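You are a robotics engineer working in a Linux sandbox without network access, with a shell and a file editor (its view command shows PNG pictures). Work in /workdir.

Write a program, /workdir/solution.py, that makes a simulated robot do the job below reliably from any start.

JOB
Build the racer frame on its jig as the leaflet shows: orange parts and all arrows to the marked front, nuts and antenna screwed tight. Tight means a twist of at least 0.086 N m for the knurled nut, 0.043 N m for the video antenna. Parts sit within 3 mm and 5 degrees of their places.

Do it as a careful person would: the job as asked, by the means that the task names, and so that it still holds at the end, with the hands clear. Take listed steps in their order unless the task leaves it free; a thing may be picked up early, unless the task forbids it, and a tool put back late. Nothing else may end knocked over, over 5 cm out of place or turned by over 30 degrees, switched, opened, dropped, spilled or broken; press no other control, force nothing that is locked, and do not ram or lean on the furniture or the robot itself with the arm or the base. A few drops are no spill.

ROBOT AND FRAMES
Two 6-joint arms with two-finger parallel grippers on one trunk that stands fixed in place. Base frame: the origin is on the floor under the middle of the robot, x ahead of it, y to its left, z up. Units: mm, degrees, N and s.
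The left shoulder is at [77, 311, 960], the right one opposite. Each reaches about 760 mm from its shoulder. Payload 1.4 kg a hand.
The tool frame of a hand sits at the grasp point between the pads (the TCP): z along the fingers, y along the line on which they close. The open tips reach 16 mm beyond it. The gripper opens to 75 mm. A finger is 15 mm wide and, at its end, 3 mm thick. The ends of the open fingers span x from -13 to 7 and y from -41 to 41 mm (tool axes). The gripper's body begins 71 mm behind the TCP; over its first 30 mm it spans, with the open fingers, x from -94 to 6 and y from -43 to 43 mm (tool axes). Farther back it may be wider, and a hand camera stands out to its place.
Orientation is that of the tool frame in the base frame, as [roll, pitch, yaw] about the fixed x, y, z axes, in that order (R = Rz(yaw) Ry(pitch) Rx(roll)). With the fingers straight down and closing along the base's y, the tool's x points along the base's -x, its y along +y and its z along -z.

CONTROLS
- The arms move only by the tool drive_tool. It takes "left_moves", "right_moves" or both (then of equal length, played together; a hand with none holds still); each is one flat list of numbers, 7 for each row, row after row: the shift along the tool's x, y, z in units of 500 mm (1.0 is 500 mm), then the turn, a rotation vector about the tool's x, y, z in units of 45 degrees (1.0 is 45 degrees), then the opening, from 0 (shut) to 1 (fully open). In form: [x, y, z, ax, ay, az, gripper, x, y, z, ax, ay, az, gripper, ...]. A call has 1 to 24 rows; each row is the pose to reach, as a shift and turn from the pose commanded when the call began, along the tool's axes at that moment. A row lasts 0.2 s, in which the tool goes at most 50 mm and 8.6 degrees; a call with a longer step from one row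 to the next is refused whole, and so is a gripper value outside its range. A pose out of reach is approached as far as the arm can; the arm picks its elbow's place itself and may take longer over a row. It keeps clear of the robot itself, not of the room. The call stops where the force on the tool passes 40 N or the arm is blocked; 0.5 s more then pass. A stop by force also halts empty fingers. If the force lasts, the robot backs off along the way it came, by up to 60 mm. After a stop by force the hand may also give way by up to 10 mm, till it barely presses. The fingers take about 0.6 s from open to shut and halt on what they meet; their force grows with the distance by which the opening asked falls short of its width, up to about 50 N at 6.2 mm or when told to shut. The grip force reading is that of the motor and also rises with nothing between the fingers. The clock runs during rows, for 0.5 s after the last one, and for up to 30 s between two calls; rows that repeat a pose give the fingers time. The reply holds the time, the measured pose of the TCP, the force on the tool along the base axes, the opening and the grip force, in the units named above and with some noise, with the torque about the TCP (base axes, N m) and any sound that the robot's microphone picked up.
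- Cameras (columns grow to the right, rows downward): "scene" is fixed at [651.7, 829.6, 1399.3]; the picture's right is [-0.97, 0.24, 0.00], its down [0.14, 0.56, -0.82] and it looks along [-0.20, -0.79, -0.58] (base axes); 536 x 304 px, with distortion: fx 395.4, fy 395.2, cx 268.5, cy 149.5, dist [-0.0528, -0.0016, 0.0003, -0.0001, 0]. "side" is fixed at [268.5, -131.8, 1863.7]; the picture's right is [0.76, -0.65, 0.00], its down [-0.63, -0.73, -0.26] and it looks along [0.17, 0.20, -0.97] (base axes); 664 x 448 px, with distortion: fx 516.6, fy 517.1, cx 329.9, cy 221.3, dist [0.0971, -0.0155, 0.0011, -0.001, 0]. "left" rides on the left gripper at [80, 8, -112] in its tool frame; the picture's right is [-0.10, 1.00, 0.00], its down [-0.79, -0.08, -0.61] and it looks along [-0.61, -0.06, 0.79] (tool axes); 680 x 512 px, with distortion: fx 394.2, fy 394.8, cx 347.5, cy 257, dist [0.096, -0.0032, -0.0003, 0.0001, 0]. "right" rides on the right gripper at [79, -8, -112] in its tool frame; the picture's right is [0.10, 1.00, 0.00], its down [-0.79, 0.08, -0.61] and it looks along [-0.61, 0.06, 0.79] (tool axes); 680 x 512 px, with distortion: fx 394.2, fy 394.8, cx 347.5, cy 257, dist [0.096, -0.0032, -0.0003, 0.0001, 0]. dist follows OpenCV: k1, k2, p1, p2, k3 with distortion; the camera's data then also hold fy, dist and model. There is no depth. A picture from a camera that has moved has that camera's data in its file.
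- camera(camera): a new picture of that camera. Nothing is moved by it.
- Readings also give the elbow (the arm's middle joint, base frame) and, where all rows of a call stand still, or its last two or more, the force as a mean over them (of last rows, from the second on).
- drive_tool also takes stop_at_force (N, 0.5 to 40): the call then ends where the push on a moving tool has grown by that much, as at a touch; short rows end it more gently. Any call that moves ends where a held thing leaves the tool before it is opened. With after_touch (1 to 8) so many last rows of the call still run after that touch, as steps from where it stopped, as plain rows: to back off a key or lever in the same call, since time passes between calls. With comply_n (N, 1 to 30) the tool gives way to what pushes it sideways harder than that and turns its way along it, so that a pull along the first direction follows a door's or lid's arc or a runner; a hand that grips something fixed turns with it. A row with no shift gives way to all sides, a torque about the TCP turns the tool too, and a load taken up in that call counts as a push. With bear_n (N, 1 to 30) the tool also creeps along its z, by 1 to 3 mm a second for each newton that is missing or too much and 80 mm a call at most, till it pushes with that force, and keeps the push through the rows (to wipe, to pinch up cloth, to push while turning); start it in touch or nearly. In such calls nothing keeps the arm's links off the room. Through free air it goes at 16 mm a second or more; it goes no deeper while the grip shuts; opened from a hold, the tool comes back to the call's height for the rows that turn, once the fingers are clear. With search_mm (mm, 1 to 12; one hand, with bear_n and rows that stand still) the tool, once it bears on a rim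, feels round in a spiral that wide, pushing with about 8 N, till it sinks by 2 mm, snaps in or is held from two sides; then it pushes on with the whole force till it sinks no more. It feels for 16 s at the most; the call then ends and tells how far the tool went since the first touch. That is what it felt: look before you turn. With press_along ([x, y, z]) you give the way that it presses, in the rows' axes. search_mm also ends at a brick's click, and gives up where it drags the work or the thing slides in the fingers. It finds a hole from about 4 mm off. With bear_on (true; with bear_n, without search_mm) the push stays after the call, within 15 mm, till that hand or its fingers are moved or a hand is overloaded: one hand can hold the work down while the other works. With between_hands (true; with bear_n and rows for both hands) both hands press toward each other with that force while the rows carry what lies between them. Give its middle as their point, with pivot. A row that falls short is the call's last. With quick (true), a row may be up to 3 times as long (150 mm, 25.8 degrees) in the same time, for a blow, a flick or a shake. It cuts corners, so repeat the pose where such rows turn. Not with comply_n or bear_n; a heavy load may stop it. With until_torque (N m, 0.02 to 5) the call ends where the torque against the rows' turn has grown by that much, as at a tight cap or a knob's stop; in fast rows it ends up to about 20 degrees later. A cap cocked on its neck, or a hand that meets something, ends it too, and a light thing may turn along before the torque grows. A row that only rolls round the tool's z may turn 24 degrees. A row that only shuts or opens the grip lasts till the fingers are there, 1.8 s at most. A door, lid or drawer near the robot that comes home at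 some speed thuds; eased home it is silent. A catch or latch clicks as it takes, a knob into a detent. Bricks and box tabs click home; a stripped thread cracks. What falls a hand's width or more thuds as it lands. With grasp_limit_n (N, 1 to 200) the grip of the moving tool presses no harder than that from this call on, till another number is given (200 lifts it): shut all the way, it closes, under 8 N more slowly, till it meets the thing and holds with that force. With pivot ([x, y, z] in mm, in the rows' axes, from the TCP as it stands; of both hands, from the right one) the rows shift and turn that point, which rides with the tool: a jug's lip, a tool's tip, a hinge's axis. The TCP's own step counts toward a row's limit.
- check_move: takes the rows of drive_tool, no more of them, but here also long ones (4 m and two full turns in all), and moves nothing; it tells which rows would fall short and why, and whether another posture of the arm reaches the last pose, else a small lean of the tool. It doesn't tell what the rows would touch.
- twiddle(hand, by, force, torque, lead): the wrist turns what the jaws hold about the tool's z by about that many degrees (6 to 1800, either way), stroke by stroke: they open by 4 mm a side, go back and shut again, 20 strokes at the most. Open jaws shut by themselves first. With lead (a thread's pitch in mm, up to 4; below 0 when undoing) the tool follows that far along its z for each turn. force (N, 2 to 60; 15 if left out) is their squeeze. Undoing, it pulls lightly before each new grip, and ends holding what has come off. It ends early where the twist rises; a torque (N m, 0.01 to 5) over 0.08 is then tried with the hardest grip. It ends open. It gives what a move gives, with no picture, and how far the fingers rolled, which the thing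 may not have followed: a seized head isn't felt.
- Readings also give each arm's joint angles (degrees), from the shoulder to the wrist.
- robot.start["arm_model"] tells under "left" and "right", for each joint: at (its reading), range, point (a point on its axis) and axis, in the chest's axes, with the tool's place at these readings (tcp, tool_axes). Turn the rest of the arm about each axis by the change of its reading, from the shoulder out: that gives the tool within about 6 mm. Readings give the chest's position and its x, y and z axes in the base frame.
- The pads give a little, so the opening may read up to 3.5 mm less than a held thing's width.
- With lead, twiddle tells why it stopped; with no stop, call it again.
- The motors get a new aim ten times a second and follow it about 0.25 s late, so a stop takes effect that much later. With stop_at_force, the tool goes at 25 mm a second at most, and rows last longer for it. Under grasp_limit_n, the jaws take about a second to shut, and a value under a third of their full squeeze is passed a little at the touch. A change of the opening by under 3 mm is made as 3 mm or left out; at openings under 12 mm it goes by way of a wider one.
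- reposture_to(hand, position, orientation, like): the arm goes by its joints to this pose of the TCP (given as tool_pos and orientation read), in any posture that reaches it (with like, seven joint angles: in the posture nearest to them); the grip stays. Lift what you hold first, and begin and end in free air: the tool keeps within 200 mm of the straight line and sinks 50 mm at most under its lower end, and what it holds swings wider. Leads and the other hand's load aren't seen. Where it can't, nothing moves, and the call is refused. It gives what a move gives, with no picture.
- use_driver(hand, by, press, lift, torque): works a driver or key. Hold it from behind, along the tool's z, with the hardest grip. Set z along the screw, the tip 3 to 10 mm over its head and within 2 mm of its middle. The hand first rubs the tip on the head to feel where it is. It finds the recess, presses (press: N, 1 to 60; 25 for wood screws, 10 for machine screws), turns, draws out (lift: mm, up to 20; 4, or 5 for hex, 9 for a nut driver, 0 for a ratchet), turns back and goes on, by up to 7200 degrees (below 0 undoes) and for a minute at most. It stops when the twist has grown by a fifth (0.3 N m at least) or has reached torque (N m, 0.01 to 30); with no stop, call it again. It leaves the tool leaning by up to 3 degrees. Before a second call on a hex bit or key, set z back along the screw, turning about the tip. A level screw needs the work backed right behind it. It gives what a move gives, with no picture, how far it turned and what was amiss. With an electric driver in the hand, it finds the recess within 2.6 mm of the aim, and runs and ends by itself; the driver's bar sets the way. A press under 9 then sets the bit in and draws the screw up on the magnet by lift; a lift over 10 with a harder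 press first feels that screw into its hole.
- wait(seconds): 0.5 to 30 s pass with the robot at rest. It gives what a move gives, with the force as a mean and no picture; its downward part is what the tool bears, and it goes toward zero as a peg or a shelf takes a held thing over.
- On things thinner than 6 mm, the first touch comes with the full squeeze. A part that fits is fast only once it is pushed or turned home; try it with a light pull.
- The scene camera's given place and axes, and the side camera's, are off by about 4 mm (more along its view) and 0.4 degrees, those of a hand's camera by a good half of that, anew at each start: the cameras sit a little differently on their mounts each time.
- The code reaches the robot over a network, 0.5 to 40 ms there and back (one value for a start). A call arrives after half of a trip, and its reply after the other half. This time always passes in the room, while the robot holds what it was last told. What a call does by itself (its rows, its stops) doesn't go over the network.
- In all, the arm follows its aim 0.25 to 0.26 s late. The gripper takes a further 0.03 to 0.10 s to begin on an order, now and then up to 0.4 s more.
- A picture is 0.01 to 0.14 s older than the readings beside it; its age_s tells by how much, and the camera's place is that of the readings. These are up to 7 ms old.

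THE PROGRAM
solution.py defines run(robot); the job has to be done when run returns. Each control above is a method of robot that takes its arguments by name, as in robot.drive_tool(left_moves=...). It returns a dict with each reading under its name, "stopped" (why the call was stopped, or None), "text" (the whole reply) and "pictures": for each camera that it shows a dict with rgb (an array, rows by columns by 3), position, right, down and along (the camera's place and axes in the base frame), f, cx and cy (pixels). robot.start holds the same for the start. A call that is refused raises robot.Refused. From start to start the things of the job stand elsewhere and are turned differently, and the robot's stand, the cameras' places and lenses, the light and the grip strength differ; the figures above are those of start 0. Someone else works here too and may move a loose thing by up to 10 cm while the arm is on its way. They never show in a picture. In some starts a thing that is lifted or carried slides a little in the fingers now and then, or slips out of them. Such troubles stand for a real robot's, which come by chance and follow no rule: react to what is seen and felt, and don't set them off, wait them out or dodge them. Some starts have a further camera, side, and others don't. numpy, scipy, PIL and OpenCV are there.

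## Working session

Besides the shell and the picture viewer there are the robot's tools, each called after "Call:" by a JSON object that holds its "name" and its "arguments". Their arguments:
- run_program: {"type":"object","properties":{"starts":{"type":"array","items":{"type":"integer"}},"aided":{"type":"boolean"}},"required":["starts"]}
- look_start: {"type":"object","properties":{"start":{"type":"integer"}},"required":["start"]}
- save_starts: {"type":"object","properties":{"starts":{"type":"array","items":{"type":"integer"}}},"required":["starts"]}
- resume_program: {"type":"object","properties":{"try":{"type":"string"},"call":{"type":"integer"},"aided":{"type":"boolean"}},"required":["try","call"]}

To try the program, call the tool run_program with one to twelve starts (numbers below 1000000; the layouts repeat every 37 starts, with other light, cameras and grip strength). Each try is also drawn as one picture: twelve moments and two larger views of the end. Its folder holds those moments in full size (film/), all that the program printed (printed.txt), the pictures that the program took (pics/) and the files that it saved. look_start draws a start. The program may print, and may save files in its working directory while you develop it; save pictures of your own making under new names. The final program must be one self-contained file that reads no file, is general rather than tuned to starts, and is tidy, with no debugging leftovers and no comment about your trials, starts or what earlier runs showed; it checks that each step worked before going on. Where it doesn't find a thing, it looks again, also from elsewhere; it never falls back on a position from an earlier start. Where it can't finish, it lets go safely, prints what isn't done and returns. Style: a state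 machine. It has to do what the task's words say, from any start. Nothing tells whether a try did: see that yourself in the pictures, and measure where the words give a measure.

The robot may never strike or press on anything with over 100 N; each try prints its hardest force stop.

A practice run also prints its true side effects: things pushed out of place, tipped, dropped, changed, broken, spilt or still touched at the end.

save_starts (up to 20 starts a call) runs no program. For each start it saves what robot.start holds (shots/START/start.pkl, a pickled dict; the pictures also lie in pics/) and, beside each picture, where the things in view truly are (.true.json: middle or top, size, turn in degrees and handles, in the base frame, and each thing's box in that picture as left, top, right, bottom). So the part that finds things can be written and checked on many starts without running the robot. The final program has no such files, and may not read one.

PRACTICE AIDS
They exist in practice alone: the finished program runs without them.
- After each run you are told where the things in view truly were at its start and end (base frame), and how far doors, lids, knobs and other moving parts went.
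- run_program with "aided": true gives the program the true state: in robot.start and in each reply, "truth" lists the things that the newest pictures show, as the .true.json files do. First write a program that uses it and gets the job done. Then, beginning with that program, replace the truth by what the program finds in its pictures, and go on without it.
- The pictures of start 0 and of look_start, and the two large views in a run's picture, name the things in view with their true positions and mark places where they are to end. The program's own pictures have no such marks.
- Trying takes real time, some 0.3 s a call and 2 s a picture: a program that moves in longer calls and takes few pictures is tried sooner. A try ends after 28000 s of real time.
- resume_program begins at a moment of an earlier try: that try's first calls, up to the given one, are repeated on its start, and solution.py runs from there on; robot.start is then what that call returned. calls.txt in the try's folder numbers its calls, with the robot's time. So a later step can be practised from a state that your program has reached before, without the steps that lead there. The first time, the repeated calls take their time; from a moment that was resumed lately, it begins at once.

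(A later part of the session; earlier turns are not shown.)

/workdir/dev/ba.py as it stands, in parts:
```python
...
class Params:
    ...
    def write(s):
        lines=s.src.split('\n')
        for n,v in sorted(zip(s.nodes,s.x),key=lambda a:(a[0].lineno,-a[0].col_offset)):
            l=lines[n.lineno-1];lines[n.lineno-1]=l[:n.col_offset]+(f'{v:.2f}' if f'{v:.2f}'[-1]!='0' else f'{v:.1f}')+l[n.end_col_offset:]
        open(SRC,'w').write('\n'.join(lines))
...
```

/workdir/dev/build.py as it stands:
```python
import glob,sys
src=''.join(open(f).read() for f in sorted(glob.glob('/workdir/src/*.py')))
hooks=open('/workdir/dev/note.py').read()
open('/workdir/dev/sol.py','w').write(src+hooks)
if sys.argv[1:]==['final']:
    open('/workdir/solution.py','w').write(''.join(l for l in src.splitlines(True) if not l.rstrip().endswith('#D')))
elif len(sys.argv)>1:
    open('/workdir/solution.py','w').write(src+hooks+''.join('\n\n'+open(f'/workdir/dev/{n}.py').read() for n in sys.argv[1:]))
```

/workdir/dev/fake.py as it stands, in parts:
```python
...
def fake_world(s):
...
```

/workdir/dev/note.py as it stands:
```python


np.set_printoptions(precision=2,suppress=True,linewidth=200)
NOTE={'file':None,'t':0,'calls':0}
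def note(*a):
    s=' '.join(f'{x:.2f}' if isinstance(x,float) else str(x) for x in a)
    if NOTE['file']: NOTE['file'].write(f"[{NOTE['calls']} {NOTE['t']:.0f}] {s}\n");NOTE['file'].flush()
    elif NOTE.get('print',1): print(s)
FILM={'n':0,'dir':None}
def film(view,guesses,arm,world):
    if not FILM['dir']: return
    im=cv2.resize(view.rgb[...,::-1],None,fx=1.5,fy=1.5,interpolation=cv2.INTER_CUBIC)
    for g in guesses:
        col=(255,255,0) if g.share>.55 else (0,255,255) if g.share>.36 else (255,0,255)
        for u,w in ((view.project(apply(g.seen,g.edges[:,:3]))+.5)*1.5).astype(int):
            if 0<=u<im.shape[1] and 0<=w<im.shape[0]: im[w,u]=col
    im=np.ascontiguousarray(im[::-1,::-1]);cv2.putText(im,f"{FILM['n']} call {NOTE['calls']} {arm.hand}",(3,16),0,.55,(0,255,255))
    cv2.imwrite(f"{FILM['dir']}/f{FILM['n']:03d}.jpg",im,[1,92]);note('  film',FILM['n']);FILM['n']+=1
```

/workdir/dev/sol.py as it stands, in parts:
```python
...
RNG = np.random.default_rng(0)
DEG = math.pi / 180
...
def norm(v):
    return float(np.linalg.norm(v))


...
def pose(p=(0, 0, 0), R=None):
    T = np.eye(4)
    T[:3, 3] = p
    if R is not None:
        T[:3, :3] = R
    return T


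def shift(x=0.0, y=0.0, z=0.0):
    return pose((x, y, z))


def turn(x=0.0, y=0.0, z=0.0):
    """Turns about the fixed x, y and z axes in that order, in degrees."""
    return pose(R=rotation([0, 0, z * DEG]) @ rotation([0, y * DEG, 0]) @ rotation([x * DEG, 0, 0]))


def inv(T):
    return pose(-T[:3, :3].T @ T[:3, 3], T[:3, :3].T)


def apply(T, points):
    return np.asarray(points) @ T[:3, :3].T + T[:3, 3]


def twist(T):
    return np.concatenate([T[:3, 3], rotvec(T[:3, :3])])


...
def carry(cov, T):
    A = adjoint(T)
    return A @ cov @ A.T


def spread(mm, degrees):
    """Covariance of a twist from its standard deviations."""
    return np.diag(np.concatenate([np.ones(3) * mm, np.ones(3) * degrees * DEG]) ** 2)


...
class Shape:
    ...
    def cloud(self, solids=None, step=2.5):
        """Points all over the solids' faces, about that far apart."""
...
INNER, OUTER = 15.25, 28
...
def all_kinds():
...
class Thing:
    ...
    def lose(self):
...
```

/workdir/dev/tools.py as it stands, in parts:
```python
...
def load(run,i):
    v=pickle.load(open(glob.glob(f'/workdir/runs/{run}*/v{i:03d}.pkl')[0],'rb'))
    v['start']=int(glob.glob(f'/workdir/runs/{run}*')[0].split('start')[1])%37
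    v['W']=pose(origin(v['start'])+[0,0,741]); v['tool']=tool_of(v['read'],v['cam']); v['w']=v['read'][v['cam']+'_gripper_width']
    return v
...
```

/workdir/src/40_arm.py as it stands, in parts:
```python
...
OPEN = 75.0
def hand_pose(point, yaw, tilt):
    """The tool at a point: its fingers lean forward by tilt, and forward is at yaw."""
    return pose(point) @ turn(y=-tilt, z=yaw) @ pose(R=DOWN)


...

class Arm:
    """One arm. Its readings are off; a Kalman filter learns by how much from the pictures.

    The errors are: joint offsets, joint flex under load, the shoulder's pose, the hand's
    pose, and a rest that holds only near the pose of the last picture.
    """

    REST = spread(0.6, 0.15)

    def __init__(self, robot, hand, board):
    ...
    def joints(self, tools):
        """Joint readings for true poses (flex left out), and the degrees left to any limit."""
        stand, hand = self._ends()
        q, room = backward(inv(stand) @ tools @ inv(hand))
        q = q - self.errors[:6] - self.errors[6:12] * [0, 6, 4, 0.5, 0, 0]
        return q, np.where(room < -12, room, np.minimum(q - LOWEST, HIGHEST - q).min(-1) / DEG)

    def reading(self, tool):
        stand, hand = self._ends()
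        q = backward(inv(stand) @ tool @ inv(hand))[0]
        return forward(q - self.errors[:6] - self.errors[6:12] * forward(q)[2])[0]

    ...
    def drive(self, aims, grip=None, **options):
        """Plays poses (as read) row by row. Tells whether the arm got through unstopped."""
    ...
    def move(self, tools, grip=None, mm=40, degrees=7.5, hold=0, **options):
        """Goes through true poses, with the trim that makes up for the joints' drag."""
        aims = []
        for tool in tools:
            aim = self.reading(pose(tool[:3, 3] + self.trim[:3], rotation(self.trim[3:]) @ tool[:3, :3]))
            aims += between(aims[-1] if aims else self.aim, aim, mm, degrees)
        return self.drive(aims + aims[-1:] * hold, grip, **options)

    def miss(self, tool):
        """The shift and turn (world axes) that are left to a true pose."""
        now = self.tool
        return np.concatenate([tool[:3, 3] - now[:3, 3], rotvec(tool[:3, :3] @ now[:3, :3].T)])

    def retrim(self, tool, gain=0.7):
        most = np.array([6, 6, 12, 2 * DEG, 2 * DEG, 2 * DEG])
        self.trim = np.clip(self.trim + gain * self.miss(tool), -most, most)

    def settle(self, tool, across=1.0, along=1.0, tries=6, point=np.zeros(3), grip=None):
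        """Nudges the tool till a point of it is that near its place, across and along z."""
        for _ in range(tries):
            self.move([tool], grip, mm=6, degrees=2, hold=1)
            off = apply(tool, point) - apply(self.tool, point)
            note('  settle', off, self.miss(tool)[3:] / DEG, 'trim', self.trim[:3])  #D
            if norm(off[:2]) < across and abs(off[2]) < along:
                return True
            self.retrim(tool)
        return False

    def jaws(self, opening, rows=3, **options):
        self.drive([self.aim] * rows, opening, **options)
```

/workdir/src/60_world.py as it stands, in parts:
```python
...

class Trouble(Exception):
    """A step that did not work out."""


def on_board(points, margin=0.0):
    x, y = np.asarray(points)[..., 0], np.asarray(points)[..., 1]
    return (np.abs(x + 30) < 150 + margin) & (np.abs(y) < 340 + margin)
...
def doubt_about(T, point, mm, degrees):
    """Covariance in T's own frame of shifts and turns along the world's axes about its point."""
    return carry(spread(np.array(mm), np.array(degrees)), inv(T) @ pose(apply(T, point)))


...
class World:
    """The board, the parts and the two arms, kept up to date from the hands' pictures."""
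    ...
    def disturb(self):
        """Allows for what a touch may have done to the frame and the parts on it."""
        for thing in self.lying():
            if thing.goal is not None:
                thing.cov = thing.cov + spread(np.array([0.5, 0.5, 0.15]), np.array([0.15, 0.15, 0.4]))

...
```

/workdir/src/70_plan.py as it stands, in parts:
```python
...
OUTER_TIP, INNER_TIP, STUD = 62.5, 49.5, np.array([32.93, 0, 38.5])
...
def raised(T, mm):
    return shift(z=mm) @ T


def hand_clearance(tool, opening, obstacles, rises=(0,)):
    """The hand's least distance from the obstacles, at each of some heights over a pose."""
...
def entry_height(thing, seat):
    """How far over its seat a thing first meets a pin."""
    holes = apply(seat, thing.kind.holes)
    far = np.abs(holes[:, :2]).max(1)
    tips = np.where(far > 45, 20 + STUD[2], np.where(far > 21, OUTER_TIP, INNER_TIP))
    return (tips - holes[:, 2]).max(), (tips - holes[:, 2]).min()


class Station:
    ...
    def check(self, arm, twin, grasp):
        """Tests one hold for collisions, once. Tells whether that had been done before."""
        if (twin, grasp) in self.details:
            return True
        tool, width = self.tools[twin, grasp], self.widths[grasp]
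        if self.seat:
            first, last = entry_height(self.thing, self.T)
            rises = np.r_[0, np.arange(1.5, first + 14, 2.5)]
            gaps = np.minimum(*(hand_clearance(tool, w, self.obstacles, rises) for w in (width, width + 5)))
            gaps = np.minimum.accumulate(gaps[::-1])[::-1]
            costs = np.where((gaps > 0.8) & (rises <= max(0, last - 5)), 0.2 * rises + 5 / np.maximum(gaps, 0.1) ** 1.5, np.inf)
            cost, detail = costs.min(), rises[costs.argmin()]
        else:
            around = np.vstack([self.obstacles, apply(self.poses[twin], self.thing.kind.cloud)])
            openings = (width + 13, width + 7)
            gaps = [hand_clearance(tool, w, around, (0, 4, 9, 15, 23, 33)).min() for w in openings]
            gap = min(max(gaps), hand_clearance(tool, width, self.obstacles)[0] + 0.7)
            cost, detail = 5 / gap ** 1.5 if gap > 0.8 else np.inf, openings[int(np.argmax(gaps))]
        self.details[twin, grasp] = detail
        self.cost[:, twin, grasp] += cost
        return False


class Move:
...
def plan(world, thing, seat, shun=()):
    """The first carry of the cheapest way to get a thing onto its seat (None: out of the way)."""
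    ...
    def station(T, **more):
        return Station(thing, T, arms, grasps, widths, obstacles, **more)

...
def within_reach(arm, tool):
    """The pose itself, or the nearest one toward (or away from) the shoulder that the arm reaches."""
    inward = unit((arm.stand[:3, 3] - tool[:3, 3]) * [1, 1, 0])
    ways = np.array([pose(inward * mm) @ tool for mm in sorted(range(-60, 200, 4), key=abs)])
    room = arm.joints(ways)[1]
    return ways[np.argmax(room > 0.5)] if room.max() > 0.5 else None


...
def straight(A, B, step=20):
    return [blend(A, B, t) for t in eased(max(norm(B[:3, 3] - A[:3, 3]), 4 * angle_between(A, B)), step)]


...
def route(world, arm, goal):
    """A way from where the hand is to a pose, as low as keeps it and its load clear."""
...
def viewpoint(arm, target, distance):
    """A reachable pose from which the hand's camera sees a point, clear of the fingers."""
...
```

```bash
cd /workdir && python3 - <<'E'
import re
s=open('src/40_arm.py').read()
old=s[s.index("    def retrim(self, tool, gain=0.7):"):]
new='''    def retrim(self, tool, gain=0.7):
        most = np.array([8, 8, 16, 3 * DEG, 3 * DEG, 3 * DEG])
        self.trim = np.clip(self.trim + gain * self.miss(tool), -most, most)

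    def off(self, tool, points):
        """How far the worst of some points of the tool is off sideways, and their mean height."""
        off = apply(self.tool, points) - apply(tool, points)
        note('  off', off.mean(0), -self.miss(tool)[3:] / DEG, 'worst', np.linalg.norm(off[:, :2], axis=1).max(), 'trim', self.trim * [1, 1, 1, 57, 57, 57], 'F', self.force)  #D
        return np.linalg.norm(off[:, :2], axis=1).max(), off[:, 2].mean()

    def settle(self, tool, across=1.0, along=1.0, tries=6, points=np.zeros((1, 3)), grip=None):
        """Nudges the tool till some points of it are that near their places, across and along z."""
        for _ in range(tries):
            if not self.move([tool], grip, mm=6, degrees=2, hold=1):
                raise Trouble("the hand ran into something")
            sideways, height = self.off(tool, points)
            if sideways < across and abs(height) < along:
                return True
            self.retrim(tool)
        return False

    def jaws(self, opening, rows=3, **options):
        self.drive([self.aim] * rows, opening, **options)
'''
s=s.replace(old,new)
s=s.replace('''class Arm:
    """One arm.''','''class Trouble(Exception):
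    """A step that did not work out."""


class Arm:
    """One arm.''')
open('src/40_arm.py','w').write(s)
s=open('src/60_world.py').read()
s=s.replace('''class Trouble(Exception):
    """A step that did not work out."""


''','')
open('src/60_world.py','w').write(s)
s=open('src/70_plan.py').read()
s=s.replace('''        tool, width = self.tools[twin, grasp], self.widths[grasp]
''','''        tool, width = self.tools[twin, grasp], self.widths[grasp]
        slack = 1.0 if grasp == len(self.thing.kind.grasps) else 0.0
''')
s=s.replace("gaps = np.minimum.accumulate(gaps[::-1])[::-1]","gaps = np.minimum.accumulate(gaps[::-1])[::-1] + slack")
s=s.replace("hand_clearance(tool, width, self.obstacles)[0] + 0.7)","hand_clearance(tool, width, self.obstacles)[0] + 0.7) + slack")
open('src/70_plan.py','w').write(s)
E
cat > src/75_skills.py <<'E'


# ---------------------------------------------------------------- skills

SQUEEZE = 25


def fly(world, arm, goal, grip=None):
    """Brings a hand through free air to a pose."""
    if not arm.move(route(world, arm, goal), grip, hold=1):
        raise Trouble("the hand was stopped on its way")
    arm.off(goal, np.zeros((1, 3)))  #D
    arm.retrim(goal)


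def park(world, arm):
    rest = hand_pose(apply(arm.stand, (200, 167 if arm.hand == "left" else -167, 15)), 0, 0)
    if norm(arm.tool[:3, 3] - rest[:3, 3]) > 70:
        fly(world, arm, rest)


def travel(world, arm, goal, grip=None):
    """Like fly, but first sends the other hand out of the way."""
    for other in world.arms:
        if other is not arm:
            park(world, other)
    fly(world, arm, goal, grip)


def rise(arm, mm, grip=None):
    """Goes straight up, or as nearly so as the arm reaches."""
    start = arm.tool
    path = [within_reach(arm, T) for T in straight(start, raised(start, mm), 14)]
    return arm.move([T for T in path if T is not None] or [start], grip)


def moved(kind, A, B):
    """The farthest that any point of a thing lies apart in two poses."""
    points = kind.cloud[::9] if kind.twin else kind.cloud[::9] * [0, 0, 1]
    return np.linalg.norm(apply(A, points) - apply(B, points), axis=1).max()


def reach_for(world, thing, move):
    """Brings the open fingers round a thing. Tells whether it still lay where it was planned for."""
    arm, planned = move.arm, thing.T
    grasp = inv(planned) @ move.tool
    hover = within_reach(arm, raised(move.tool, 40))
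    travel(world, arm, hover, move.opening)
    for height in (40, 14, 0):
        if height < 40:
            arm.settle(raised(thing.T @ grasp, height), 1.0 if height == 0 else 2, 0.8 if height == 0 else 3)
        world.look(arm, thing)
        if not thing.lying or moved(thing.kind, thing.T, planned) > (3 if height else 5):
            rise(arm, 40 - height)
            return False
    sideways, height = arm.off(thing.T @ grasp, np.zeros((1, 3)))
    if sideways > 1.3 or abs(height) > 1.1:
        arm.settle(thing.T @ grasp, 1.0, 0.8)
    return True


def grip(world, arm, thing, width):
    """Shuts the fingers on a thing and lifts it a little."""
    arm.jaws(0, 5, grasp_limit_n=SQUEEZE)
    note('gripped', thing.kind.name, arm.opening, 'for', width)  #D
    if not width - 5 < arm.opening < width + 2.5:
        arm.jaws(width + 10)
        raise Trouble(f"the {thing.kind.name} is not rightly between the fingers")
    thing.T, thing.cov = inv(arm.tool) @ thing.T, carry(spread(1.0, 1.5), pose(thing.kind.middle))
    thing.holder, thing.width, thing.goal, arm.held = arm, width, None, thing
    rise(arm, 25)
    world.look(arm)
    check_hold(arm)


def check_hold(arm):
    thing = arm.held
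    if thing and arm.opening < thing.width - 6:
        thing.lose()
        raise Trouble(f"the {thing.kind.name} has slipped out")


def let_go(world, arm, opening, T=None):
    """Opens the fingers; the thing is then taken to lie at T, or where it is."""
    thing = arm.held
    thing.T = arm.tool @ thing.T if T is None else T
    thing.cov = doubt_about(thing.T, thing.kind.middle, [1, 1, 1], [1, 1, 1.5])
    thing.holder = arm.held = None
    arm.jaws(opening)


def set_down(world, thing, move):
    arm, place = move.arm, move.place
    travel(world, arm, raised(place @ inv(thing.T), 20))
    check_hold(arm)
    world.look(arm)
    low = apply(inv(place @ inv(thing.T)), apply(place, thing.kind.middle) * [1, 1, 0])[None]
    arm.settle(raised(place @ inv(thing.T), 6), 2, 2, 3, low)
    arm.settle(raised(place @ inv(thing.T), 0.3), 2, 0.9, 3, low)
    let_go(world, arm, move.detail, place)
    rise(arm, 40)
    world.look(arm, thing)


def thread_on(world, thing, seat, release):
    """Sets a held thing's holes on their pins and slides it down to a height over its seat."""
    arm = thing.holder
    first = entry_height(thing, seat)[0]

    def tool_at(height):
        return raised(world.frame.T @ seat, height) @ inv(thing.T)

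    def holes():
        return apply(thing.T, thing.kind.holes)

    def sink(heights, steer):
        for height in heights:
            if not arm.move([tool_at(height)], mm=5, degrees=2):
                raise Trouble(f"the {thing.kind.name} ran into something")
            lag = arm.off(tool_at(height), holes())[1]
            if lag > 5:
                return False
            arm.trim[:2] += steer * arm.miss(tool_at(height))[:2]
        return True

    travel(world, arm, tool_at(first + 15))
    check_hold(arm)
    world.look(arm)
    for _ in range(5):
        arm.settle(tool_at(first + 8), 1.0, 2.0, 3, holes())
        for _ in range(4):
            arm.settle(tool_at(first + 3.5), 0.6, 1.3, 6, holes())
            world.look(arm)
            check_hold(arm)
            if arm.off(tool_at(first + 3.5), holes())[0] < 0.75:
                break
        sink(first - np.array([-1.5, 0.5, 2.5, 4.5, 6.5]), 0.3)
        world.disturb()
        world.look(arm)
        if arm.off(tool_at(first), holes())[1] < -2.5:
            break
        note('not engaged')  #D
    else:
        raise Trouble(f"the {thing.kind.name} does not go onto its pins")
    sink(np.linspace(first - 6.5, release, 2 + int((first - release) / 6))[1:], 0.3)
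    world.disturb()
    world.look(arm)
E
cat > src/80_job.py <<'E'


# ---------------------------------------------------------------- the job

def seat_of_motor(x, y):
    return shift(80 * x, 80 * y, 20) @ turn(z=math.degrees(math.atan2(y, x)))


STEPS = ([("blue", seat_of_motor(1, y)) for y in (-1, 1)] + [("orange", seat_of_motor(-1, y)) for y in (-1, 1)]
         + [("clamp", shift(z=25)), ("speed", shift(z=27)), ("flight", shift(z=35)),
            ("tail", shift(OUTER, 0, 20)), ("cage", shift(-OUTER, 0, 20)), ("top", shift(z=51))]
         + [("nut", shift(x * OUTER, y * OUTER, 53)) for x in (1, -1) for y in (1, -1)]
         + [("antenna", shift(OUTER + STUD[0], 0, 51.6))])
SURVEY = [(1, 0, 0), (1, 0, -250), (1, -160, -270), (0, 0, 0), (0, -10, 230), (0, -140, 60)]


class Builder:
    """The job as a state machine: each state does one thing and returns the next state."""

    def __init__(self, robot):
        self.world = World(robot)
        self.steps = list(STEPS)
        self.thing = self.move = None
        self.troubles = self.searches = 0

    def run(self, state):
        while state:
            checkpoint(self, state)  #D
            try:
                state = state()
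            except Trouble as trouble:
                note('TROUBLE', trouble)  #D
                self.troubles += 1
                state = self.recover if self.troubles < 6 else None

    def view(self, arm, x, y, distance=300, wanted=None):
        tool = viewpoint(arm, (x, y, 0), distance)
        if tool is not None:
            travel(self.world, arm, tool, OPEN)
            self.world.look(arm, wanted)

    def survey(self):
        for side, x, y in SURVEY:
            self.view(self.world.arms[side], x, y)
        return self.choose

    def choose(self):
        """Plans the next carry."""
        if not self.steps:
            return self.finish
        world, (key, seat) = self.world, self.steps[0]
        free = [t for t in world.things if t.kind is world.kinds[key] and t.goal is None]
        known = [t for t in free if t.holder] or [t for t in free if t is self.thing and t.lying] or [t for t in free if t.lying]
        if not known:
            self.thing = free[0]
            return self.search
        plans = [(plan(world, thing, world.frame.T @ seat), thing) for thing in known[:2]]
        plans = [(move, thing) for move, thing in plans if move]
        if not plans:
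            raise Trouble(f"there is no way to bring the {known[0].kind.name} to its place")
        self.move, self.thing = min(plans, key=lambda p: p[0].cost)
        tell_plan(self)  #D
        if self.thing.lying:
            return self.fetch
        return self.mount if self.move.station.seat else self.put_down

    def search(self):
        side, x, y = SURVEY[self.searches % len(SURVEY)]
        self.searches += 1
        if self.searches > 12:
            return None
        self.view(self.world.arms[side], x + RNG.uniform(-40, 40), y + RNG.uniform(-40, 40), 240, self.thing)
        return self.choose

    def fetch(self):
        if reach_for(self.world, self.thing, self.move):
            grip(self.world, self.move.arm, self.thing, self.thing.kind.widths[self.move.grasp])
        return self.choose

    def put_down(self):
        set_down(self.world, self.thing, self.move)
        return self.choose

    def mount(self):
        world, thing, arm = self.world, self.thing, self.move.arm
        seat = inv(world.frame.T) @ self.move.place
        thread_on(world, thing, seat, self.move.detail)
        let_go(world, arm, thing.width + 5, world.frame.T @ seat)
        thing.goal = seat
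        rise(arm, entry_height(thing, seat)[0] + 10)
        world.disturb()
        world.look(arm, thing)
        note('SEATED', thing.kind.name, twist(inv(world.frame.T @ seat) @ thing.T) * [1, 1, 1, 57, 57, 57], 'frame', twist(world.frame.T) * [1, 1, 1, 57, 57, 57])  #D
        self.steps.pop(0)
        self.troubles = 0
        return self.choose

    def recover(self):
        for arm in self.world.arms:
            if arm.tool[2, 3] < 100:
                rise(arm, 40)
                self.world.look(arm)
        return self.choose

    def finish(self):
        for arm in self.world.arms:
            park(self.world, arm)


def run(robot):
    builder = Builder(robot)
    builder.run(builder.survey)
E
cat >> dev/note.py <<'E'
def checkpoint(builder,state): pass
def tdesc(T):
    y=T[:3,1];yaw=np.degrees(np.arctan2(-y[0],y[1]));f=np.array([np.cos(yaw*DEG),np.sin(yaw*DEG),0]);return f'y{yaw:.0f}t{np.degrees(np.arctan2(T[:3,2]@f,-T[2,2])):.0f}'
def tell_plan(b):
    m,th=b.move,b.thing;G=inv(th.T) if th.holder else th.kind.grasps[m.grasp]
    note('PLAN',th.kind.name,f"cost {m.cost:.1f} {m.arm.hand} G{G[:3,3].round(1)} "+(tdesc(m.tool)+f' open {m.opening}' if m.tool is not None else 'held')+f" > {tdesc(m.place@G)} "+(f"seat rel {m.detail}" if m.station.seat else f"@{m.place[0,3]:.0f},{m.place[1,3]:.0f}"))
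E
cat > dev/hook.py <<'E'
import pickle,os,time,json,traceback
class Spy:
    def __init__(s,robot): s.r=robot;s.start=robot.start;s.Refused=robot.Refused;s.truth=None
    def __getattr__(s,name):
        f=getattr(s.r,name)
        def call(**k):
            r=f(**k);NOTE['calls']+=1;NOTE['t']=r.get('t',NOTE['t'])
            if r.get('truth') and name=='camera': s.truth=r['truth']
            if name not in('camera','drive_tool') or r.get('stopped') or 'sound' in r.get('text','') or 'hear' in r.get('text',''): note('  REPLY',name,' | '.join(l for l in r.get('text','').split('\n') if not l.startswith(('left_','right_','chest','t:')))[:500])
            if name=='camera' and CFG.get('raw',1): RAW['pic']=r['pictures'][k['camera']]
            return r
        return call
RAW={}
CFG=json.load(open('/workdir/dev/cfg.json'))
class P(pickle.Pickler):
    def persistent_id(s,o):
        if isinstance(o,Spy) or type(o).__name__=='NoRobot': return ('robot',)
        if isinstance(o,type) and globals().get(o.__name__) is o: return ('cls',o.__name__)
        if isinstance(o,Kind) and o.name!='bottom plate': return ('kind',o.name)
        if isinstance(o,Station): return ('none',)
class U(pickle.Unpickler):
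    def persistent_load(s,p):
        if p[0]=='robot': return s.robot
        if p[0]=='cls': return globals()[p[1]]
        if p[0]=='none': return None
        return [k for k in s.kinds.values() if k.name==p[1]][0]
def load_state(path,robot):
    u=U(open(path,'rb'));u.robot=robot;u.kinds=all_kinds();return u.load()
def checkpoint(builder,state):
    note('STATE',state.__name__,'wall',round(time.time()-T0),'cpu',round(time.process_time()))
    if state.__name__ in CFG.get('keep',('choose','screw')): P(open(f"ck{NOTE['calls']:04d}.pkl",'wb')).dump((builder,state.__name__,FILM['n']))
    if NOTE['calls']>CFG.get('max_calls',1e9) or len(STEPS)-len(builder.steps)>=CFG.get('max_steps',99) or os.path.exists('stop') or os.path.exists('/workdir/stop') or time.time()-T0>CFG.get('max_wall',1e9): raise KeyboardInterrupt
_look=World.look
def look(self,arm,wanted=None):
    if CFG.get('raw',1):
        import io;b=io.BytesIO();P(b).dump((self,arm,wanted))
    n=FILM['n'];out=_look(self,arm,wanted)
    if CFG.get('raw',1):
        pic=dict(RAW['pic']);pic['rgb']=cv2.imencode('.png',pic['rgb'])[1];import zlib
        pickle.dump((zlib.compress(b.getvalue(),1),pic,self.robot.truth),open(f'l{n:03d}.pkl','wb'))
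    return out
World.look=look
def run(robot):
    global T0;T0=time.time()
    spy=Spy(robot);NOTE['file']=open('log.txt','w');FILM['dir']='.'
    try:
        if robot.start.get('t',0)>0:
            path=CFG['resume'];builder,name,FILM['n']=load_state(path,spy);NOTE['calls']=int(path[-8:-4]);state=getattr(builder,name)
        else: builder=Builder(spy);state=builder.survey
        if 'prepare' in globals(): state=prepare(builder,state) or state
        builder.run(state)
    except KeyboardInterrupt: print('halted')
    except Exception: note(traceback.format_exc());print(traceback.format_exc()[-600:])
    note('END');print('steps left',len(builder.steps))
E
echo '{"max_steps":4,"max_wall":1100}' > dev/cfg.json
python3 dev/build.py hook
cat > dev/t20.py <<'E'
from fake import *
sol.NOTE['print']=1
for s in (21,10):
    w=fake_world(s)
    for side,x,y in SURVEY:
        arm=w.arms[side];T=viewpoint(arm,(x,y,0),300);print(side,x,y,None if T is None else (T[:3,3],tdesc(T)))
        t=time.time();p=route(w,arm,T);print(time.time()-t,[round(arm.joints(T)[1].item()) for T in p]);arm.read=arm.reading(T)
E
cd dev && python3 t20.py
```

```text
1 0 0 (array([-41.72,  -2.59, 165.32]), 'y-0t5')
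  route right to [-41.72  -2.59 165.32] spare 8.00 height None rows 20
0.04634666442871094 [14, 14, 14, 14, 13, 13, 13, 12, 12, 11, 11, 10, 10, 9, 9, 9, 8, 8, 8, 8]
1 0 -250 (array([ -41.72, -252.59,  165.32]), 'y-0t5')
  route right to [ -41.72 -252.59  165.32] spare 8.00 height None rows 10
0.025105714797973633 [9, 10, 13, 16, 19, 22, 24, 27, 28, 29]
1 -160 -270 (array([-201.72, -272.59,  165.32]), 'y-0t5')
  route right to [-201.72 -272.59  165.32] spare 8.00 height None rows 7
0.017688751220703125 [29, 30, 30, 31, 32, 32, 32]
0 0 0 (array([-41.6,   3.6, 164.6]), 'y-0t5')
  route left to [-41.6   3.6 164.6] spare 8.00 height None rows 8
0.020008087158203125 [12, 13, 13, 14, 15, 16, 17, 17]
0 -10 230 (array([-51.6, 233.6, 164.6]), 'y-0t5')
  route left to [-51.6 233.6 164.6] spare 8.00 height None rows 9
0.022069931030273438 [18, 19, 21, 23, 25, 27, 29, 30, 31]
0 -140 60 (array([-181.6,   63.6,  164.6]), 'y-0t5')
  route left to [-181.6   63.6  164.6] spare 8.00 height None rows 9
0.02207040786743164 [31, 31, 31, 31, 31, 32, 32, 32, 32]
1 0 0 (array([-70.59,  -2.91, 155.46]), 'y-0t15')
  route right to [-70.59  -2.91 155.46] spare 8.00 height None rows 11
0.026222705841064453 [14, 15, 16, 17, 18, 20, 21, 22, 23, 24, 25]
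1 0 -250 (array([ -56.77, -252.91,  161.02]), 'y-0t10')
  route right to [ -56.77 -252.91  161.02] spare 8.00 height None rows 10
0.02570796012878418 [24, 24, 23, 22, 20, 19, 18, 17, 17, 16]
1 -160 -270 (array([-202.52, -272.91,  165.36]), 'y-0t5')
  route right to [-202.52 -272.91  165.36] spare 8.00 height None rows 9
0.020383119583129883 [17, 18, 20, 22, 24, 26, 28, 29, 30]
0 0 0 (array([-101.33,   37.38,  130.55]), 'y-19t30')
  route left to [-101.33   37.38  130.55] spare 8.00 height None rows 21
0.04715156555175781 [10, 10, 11, 12, 14, 15, 17, 18, 20, 22, 24, 26, 28, 29, 26, 23, 21, 19, 17, 16, 15]
0 -10 230 (array([-80.53, 231.58, 154.05]), 'y-0t15')
  route left to [-80.53 231.58 154.05] spare 8.00 height None rows 8
0.019608020782470703 [16, 17, 19, 21, 24, 26, 25, 25]
0 -140 60 (array([-196.84,   61.58,  159.61]), 'y-0t10')
  route left to [-196.84   61.58  159.61] spare 8.00 height None rows 8
0.02002239227294922 [24, 22, 19, 16, 13, 11, 9, 8]
```

Call:
{"name": "run_program", "arguments": {"starts": [21,0], "aided": true}}

```text
start 21: the program ran to its end; ended at 1 s after 1 calls; force stops 0; side effects: none; picture: runs/010_start21/film.png
truly, at the start (base frame, mm): orange motor arm middle [312.0, 262.0, 769.0], turned -90.0 degrees; orange motor arm middle [440.0, 262.0, 769.0], turned -90.0 degrees; blue motor arm middle [376.0, 262.0, 769.0], turned -90.0 degrees; blue motor arm middle [504.0, 262.0, 769.0], turned -90.0 degrees; arm clamp middle [493.0, -138.0, 750.0], turned -90.0 degrees; speed controller middle [403.0, -138.0, 752.0], turned 0.0 degrees; flight controller middle [403.0, -214.0, 752.0], turned -90.0 degrees; camera cage middle [271.0, -149.0, 756.0], turned 9.0 degrees; tail mount middle [262.0, -308.0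, 760.0], turned -83.0 degrees; top plate middle [493.0, -242.0, 751.0], turned -90.0 degrees; knurled nut middle [291.0, 114.0, 746.0], turned 94.0 degrees; knurled nut middle [293.0, 52.0, 746.0], turned -90.0 degrees; knurled nut middle [309.0, 21.0, 746.0], turned -117.0 degrees; knurled nut middle [304.0, -45.0, 746.0], turned 51.0 degrees; video antenna middle [420.0, -257.0, 749.0], turned 152.0 degrees; bottom plate middle [438.0, 25.0, 781.0], turned -90.0 degrees
truly, at the end (base frame, mm): orange motor arm middle [312.0, 262.0, 769.0], turned -90.0 degrees; orange motor arm middle [440.0, 262.0, 769.0], turned -90.0 degrees; blue motor arm middle [376.0, 262.0, 769.0], turned -90.0 degrees; blue motor arm middle [504.0, 262.0, 769.0], turned -90.0 degrees; arm clamp middle [493.0, -138.0, 750.0], turned -90.0 degrees; speed controller middle [403.0, -138.0, 752.0], turned 0.0 degrees; flight controller middle [403.0, -214.0, 752.0], turned -90.0 degrees; camera cage middle [271.0, -149.0, 756.0], turned 9.0 degrees; tail mount middle [262.0, -308.0, 760.0], turned -83.0 degrees; top plate middle [493.0, -242.0, 751.0], turned -90.0 degrees; knurled nut middle [291.0, 114.0, 746.0], turned 94.0 degrees; knurled nut middle [293.0, 52.0, 746.0], turned -90.0 degrees; knurled nut middle [309.0, 21.0, 746.0], turned -117.0 degrees; knurled nut middle [304.0, -45.0, 746.0], turned 51.0 degrees; video antenna middle [420.0, -257.0, 749.0], turned 152.0 degrees; bottom plate middle [438.0, 25.0, 781.0], turned -90.0 degrees
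^^^^^
  File "solution.py", line 1050, in drive
    self._take(self.robot.drive_tool(**{self.hand + "_moves": [float(v) for v in rows]}, **options))
               ~~~~~~~~~~~~~~~~~~~~~^^^^^^^^^^^^^^^^^^^^^^^^^^^^^^^^^^^^^^^^^^^^^^^^^^^^^^^^^^^^^^^
  File "solution.py", line 1991, in call
    r=f(**k);NOTE['calls']+=1;NOTE['t']=r.get('t',NOTE['t'])
           ~~~~~~~~~~~~^^
Refused: 1.0026666666666666 is not a number from 0 to 1

steps left 15

start 0: the program ran to its end; ended at 64 s after 38 calls; force stops 0; side effects: fr arm3 is still touched; picture: runs/010_start0/film.png
truly, at the start (base frame, mm): orange motor arm middle [462.0, 262.0, 769.0], turned -90.0 degrees; orange motor arm middle [590.0, 262.0, 769.0], turned -90.0 degrees; blue motor arm middle [526.0, 262.0, 769.0], turned -90.0 degrees; blue motor arm middle [654.0, 262.0, 769.0], turned -90.0 degrees; arm clamp middle [643.0, -138.0, 750.0], turned -90.0 degrees; speed controller middle [553.0, -138.0, 752.0], turned 0.0 degrees; flight controller middle [553.0, -214.0, 752.0], turned -90.0 degrees; camera cage middle [466.0, -124.0, 756.0], turned -54.0 degrees; tail mount middle [501.0, -339.0, 751.0], turned -81.0 degrees; top plate middle [643.0, -242.0, 751.0], turned -90.0 degrees; knurled nut middle [443.0, 106.0, 746.0], turned -90.0 degrees; knurled nut middle [443.0, 52.0, 746.0], turned -90.0 degrees; knurled nut middle [443.0, -2.0, 746.0], turned -90.0 degrees; knurled nut middle [443.0, -56.0, 746.0], turned -90.0 degrees; video antenna middle [553.0, -275.0, 768.0], turned -90.0 degrees
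truly, at the end (base frame, mm): orange motor arm middle [462.0, 262.0, 769.0], turned -90.0 degrees; orange motor arm middle [590.0, 262.0, 769.0], turned -90.0 degrees; blue motor arm middle [526.0, 262.0, 769.0], turned -90.0 degrees; blue motor arm middle [633.0, -22.0, 872.0], turned -45.0 degrees; arm clamp middle [643.0, -138.0, 750.0], turned -90.0 degrees; speed controller middle [553.0, -138.0, 752.0], turned 0.0 degrees; flight controller middle [553.0, -214.0, 752.0], turned -90.0 degrees; camera cage middle [466.0, -124.0, 756.0], turned -54.0 degrees; tail mount middle [501.0, -339.0, 751.0], turned -81.0 degrees; top plate middle [643.0, -242.0, 751.0], turned -90.0 degrees; knurled nut middle [443.0, 106.0, 746.0], turned -90.0 degrees; knurled nut middle [443.0, 52.0, 746.0], turned -90.0 degrees; knurled nut middle [443.0, -2.0, 746.0], turned -90.0 degrees; knurled nut middle [443.0, -56.0, 746.0], turned -90.0 degrees; video antenna middle [553.0, -275.0, 768.0], turned -90.0 degrees; bottom plate middle [588.0, 25.0, 781.0], turned -90.0 degrees
steps left 15
```

```bash
cd /workdir && cut -c1-260 runs/010_start0/log.txt
```

```text
[0 0] board 1.18 [597.13  28.25 744.27   0.     0.     0.01]
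[0 0] STATE survey wall 1 cpu 2
[0 0]   route right to [-95.82  -3.03 140.96] spare 8.00 height None rows 21
[2 8]   off [ 0.13 -1.93  3.51] [ 0.19  0.16 -0.07] worst 1.94 trim [0. 0. 0. 0. 0. 0.] F [-1.2 -1.  -0.6]
[3 8] mount right 0.87 [-0.53  0.02 -1.4  -0.    0.    0.  ]
[3 8]   camera not placed right
[3 8]   route right to [ -55.84 -252.81  159.54] spare 8.00 height None rows 10
[4 12]   off [-1.09  3.45 -3.31] [-0.27 -0.04  0.07] worst 3.62 trim [-0.09  1.35 -2.45 -0.14 -0.11  0.05] F [ 0.5  0.2 -0.1]
[5 12]   camera not placed right
[5 12]   route right to [-201.72 -272.81  163.8 ] spare 8.00 height None rows 10
[6 15]   off [ 0.54  0.95 -0.44] [-0.18 -0.04 -0.  ] worst 1.10 trim [ 0.67 -1.06 -0.14  0.06 -0.08 -0.  ] F [0.2 0.4 0.2]
[7 15] look right board 0.90 359 moved [11.88 -2.37  3.1  -0.71  2.08  1.99] botto:0.82/0.6/582
[7 15]   found arm clamp [  65.18 -266.37    0.26] yaw 0.14 lean 0.66 share 0.80 0.99 0.81 dist 440.17
[7 15]   found camera cage [-105.59 -137.25    0.  ] yaw 35.42 lean 0.07 share 0.76 0.70 0.96 dist 328.24
[7 15]   found tail mount [-104.97 -365.5   -10.58] yaw 9.04 lean 6.41 share 0.77 0.60 0.85 dist 338.35
[7 15]   found knurled nut [-145.26  -80.89    0.01] yaw -0.67 lean 0.01 share 0.99 0.63 1.00 dist 358.01
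[7 15]   found video antenna [ -35.37 -299.93   -0.02] yaw -0.11 lean 0.10 share 0.86 0.45 1.00 dist 347.72
[7 15]   film 0
[7 15]   route right to [-342.03 -491.41  231.15] spare 8.00 height None rows 11
[8 20]   off [ 0.11 -2.22 -0.67] [-0.27  0.28 -0.26] worst 2.22 trim [ 0.29 -1.73  0.17  0.18 -0.06  0.  ] F [ 0.7 -0.9 -0.6]
[8 20]   route left to [-84.33   2.58 147.43] spare 8.00 height None rows 20
[10 26]   off [ 0.31 -1.16  2.94] [-0.08 -0.24 -0.1 ] worst 1.20 trim [0. 0. 0. 0. 0. 0.] F [-0.1  0.3  0. ]
[11 26] mount left 0.81 [-0.49 -0.1   1.37 -0.    0.   -0.  ]
[11 26] look left board 0.85 464 moved [  6.64 -10.78  -5.19   2.91  -2.17  -2.28] botto:0.87/0.9/820 arm c:0.74/1.0/225
[11 26]   found blue motor arm [ 75.48 202.19  -0.09] yaw -89.52 lean 0.12 share 0.64 0.80 0.76 dist 404.86
[11 26]   found speed controller [ -34.79 -162.93    6.98] yaw 89.88 lean 0.24 share 0.81 0.33 0.91 dist 320.56
[11 26]   film 1
[11 26]   route left to [-54.26 232.5  165.27] spare 8.00 height None rows 9
[12 31]   off [-0.19  0.21  0.15] [ 0.09 -0.17  0.02] worst 0.28 trim [-0.21  0.81 -2.06  0.05  0.17  0.07] F [ 3.1 -0.2  0.3]
[13 31] look left board 0.76 430 moved [-0.88  5.47  0.22 -0.49  0.06 -0.12] botto:0.83/1.0/540 blue :0.63/0.4/421
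[13 31]   found orange motor arm [  1.97 195.57   8.2 ] yaw -89.95 lean 0.20 share 0.76 0.55 1.00 dist 281.29
[13 31]   found orange motor arm [-61.73 195.59   8.2 ] yaw -89.79 lean 0.21 share 0.76 0.22 1.00 dist 254.38
[13 31]   film 2
[13 31]   route left to [-184.26   62.5   165.27] spare 8.00 height None rows 8
[14 34]   off [-0.1   0.54 -4.84] [ 0.07  0.89 -0.21] worst 0.55 trim [-0.08  0.67 -2.16 -0.01  0.28  0.06] F [1.1 0.3 0.4]
[15 34] look left board 0.87 612 moved [ 7.04  2.39  5.25 -0.09  0.42  0.16] botto:0.84/1.0/768 orang:0.78/0.9/231 orang:0.74/0.2/481 arm c:0.69/1.0/317 speed:0.76/0.2/509 camer:0.76/0.8/435 knurl:0.93/0.5/76
[15 34]   found knurled nut [-145.28   27.03    0.02] yaw -0.61 lean 0.03 share 1.00 0.60 1.00 dist 294.17
[15 34]   found knurled nut [-145.23   81.      0.02] yaw -0.20 lean 0.03 share 1.00 0.53 1.00 dist 291.64
[15 34]   found knurled nut [-145.24  -26.87    0.01] yaw -1.73 lean 0.01 share 0.92 0.52 1.00 dist 306.36
[15 34]   film 3
[15 34] STATE choose wall 62 cpu 9
[15 34] PLAN blue motor arm cost 12.3 left G[-2.3 -3.9 25.4] y-30t31 open 39.0 > y45t30 @-67,129
[15 34] STATE fetch wall 63 cpu 10
[15 34]   route left to [ 67.86 201.57  66.63] spare 6.55 height None rows 12
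[16 40]   off [-1.11 -2.06  2.21] [ 0.06 -0.34  0.13] worst 2.34 trim [-0.01  0.29  1.23 -0.06 -0.33  0.2 ] F [-1.  0.  0.]
[17 40] look left board 0.86 305 moved [-1.55  1.45  2.9   0.14 -0.05 -0.22] botto:0.86/0.9/162 orang:0.57/0.0/77 blue :0.65/0.5/363
[17 40]   film 4
[18 41] STATE choose wall 72 cpu 11
[18 41] PLAN blue motor arm cost 7.1 left G[-7.3 -4.2 22.8] y-59t53 open 39.0 > y-15t54 seat rel 6.5
[18 41] STATE fetch wall 72 cpu 11
[18 41]   route left to [ 62.88 203.06  69.71] spare 3.94 height None rows 7
[19 43]   off [-0.48 -0.01 -5.24] [0.3  0.51 0.32] worst 0.48 trim [ 0.76  1.73 -0.32 -0.1  -0.1   0.11] F [2.1 0.3 0.3]
[20 43] look left board 0.81 338 moved [ 0.12  0.12  0.26  0.01 -0.09 -0.14] botto:0.75/0.8/720 orang:0.51/1.0/200 blue :0.70/0.5/291 arm c:0.57/0.0/270 speed:0.68/0.5/203 camer:0.87/0.7/32 tail :0.48/0.8/146 video:0.82/0.6/173
[20 43]   film 5
[21 45]   off [2.7  0.99 6.21] [-0.06 -0.45  0.07] worst 2.88 trim [ 1.1   1.74  3.35 -0.31 -0.45 -0.11] F [ 0.1 -0.7  0.6]
[22 46]   off [0.02 0.21 0.6 ] [-0.17 -0.26  0.05] worst 0.21 trim [-0.79  1.04 -1.   -0.27 -0.14 -0.15] F [ 0.4 -0.4  0.5]
[23 46] look left board 0.79 295 moved [ 0.31  0.13  0.34  0.03  0.01 -0.03] botto:0.73/0.0/672 orang:0.49/1.0/314 blue :0.70/0.7/372 arm c:0.55/0.0/224 speed:0.59/0.3/181 camer:0.94/0.6/34 tail :0.61/0.8/147 video:0.74/0.5/141
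[23 46]   film 6
[24 48]   off [-0.93  0.64  1.59] [ 0.02 -0.09 -0.41] worst 1.13 trim [-0.79  1.04 -1.   -0.27 -0.14 -0.15] F [-1.3 -0.2  0.9]
[25 48]   off [1.45 0.25 1.94] [-0.3  -0.29  0.12] worst 1.47 trim [-0.14  0.6  -2.11 -0.28 -0.07  0.13] F [-1.1  0.7 -0.2]
[26 49]   off [-0.15 -0.63 -0.12] [-0.21 -0.05  0.07] worst 0.64 trim [-1.15  0.43 -3.47 -0.07  0.13  0.05] F [ 0.1 -0.2  0.7]
[27 49] look left board 0.64 263 moved [ 0.25 -0.02  0.16  0.01  0.04  0.05] botto:0.66/0.0/476 orang:0.49/0.8/348 blue :0.68/0.7/420 speed:0.65/0.0/47 camer:0.94/0.7/32 tail :0.80/0.7/93 video:0.93/0.5/88
[27 49]   film 7
[27 49]   off [ 0.93 -0.65 -0.8 ] [0.17 0.13 0.14] worst 1.13 trim [-1.15  0.43 -3.47 -0.07  0.13  0.05] F [ 0.1 -0.2  0.7]
[28 52] gripped blue motor arm 26.90 for 26.00
[30 53] look left board 0.71 307 moved [-1.01 -0.2  -0.62  0.02 -0.02  0.  ] botto:0.74/0.0/599 orang:0.41/0.9/351 arm c:0.53/0.0/223 speed:0.55/0.0/182 camer:0.90/0.7/42 tail :0.72/0.8/154 video:0.82/0.6/146 blue :0.71/0.6/412
[30 53]   film 8
[30 53] STATE choose wall 103 cpu 13
[30 53] PLAN blue motor arm cost 4.6 left G[-7.6 -3.9 20. ] held > y-13t53 seat rel 0.0
[30 53] STATE mount wall 103 cpu 13
[30 53]   route left to [ 72.53 -77.35  97.31] spare 1.06 height 97.31 rows 17
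[31 58]   off [-1.15  1.03 -4.62] [-0.06  0.55 -0.09] worst 1.54 trim [-1.15  0.43 -3.47 -0.07  0.13  0.05] F [-1.3  1.1 -0.8]
[32 58] look left board 0.74 67 moved [-3.29 -2.16  1.64 -0.1   0.1   0.01] arm c:0.97/1.0/40 blue :0.74/0.6/408
[32 58]   film 9
[33 59]   off [ 6.39 -3.85 12.75] [-1.57 -2.02 -0.08] worst 7.47 trim [-0.35 -0.29 -0.23 -0.03 -0.25  0.11] F [-2.   1.5  0.6]
[34 60]   off [-4.5   3.14 -7.76] [ 0.91  1.08 -0.02] worst 5.50 trim [ -4.24   2.03 -11.44   1.06   1.15   0.17] F [-0.5  0.2  0. ]
[35 61]   off [-14.11   9.78 -28.5 ] [2.99 4.23 0.07] worst 17.21 trim [-1.32  0.06 -4.73  0.43  0.4   0.18] F [-4.6  4.8 -0.6]
[36 63] stopped left None [71.84 15.74 16.61 -0.04  0.15  0.04]
[36 63] TROUBLE the hand ran into something
[36 63] STATE recover wall 135 cpu 13
[37 64] stopped left None [-54.2   -7.39 -27.37   0.04  -0.13  -0.04]
[38 64]   camera not placed left
[38 64] look left board 0.88 9 moved [ 0.21 -0.08 -0.17  0.04  0.01  0.04] arm c:0.75/0.0/12 blue :0.59/0.8/420
[38 64]   film 10
[38 64] STATE choose wall 141 cpu 13
[38 64] TROUBLE there is no way to bring the blue motor arm to its place
[38 64] STATE recover wall 141 cpu 14
[38 64] STATE choose wall 141 cpu 14
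[38 64] TROUBLE there is no way to bring the blue motor arm to its place
[38 64] STATE recover wall 142 cpu 14
[38 64] STATE choose wall 142 cpu 14
[38 64] TROUBLE there is no way to bring the blue motor arm to its place
[38 64] STATE recover wall 142 cpu 15
[38 64] STATE choose wall 142 cpu 15
[38 64] TROUBLE there is no way to bring the blue motor arm to its place
[38 64] STATE recover wall 143 cpu 16
[38 64] STATE choose wall 143 cpu 16
[38 64] TROUBLE there is no way to bring the blue motor arm to its place
[38 64] END
```

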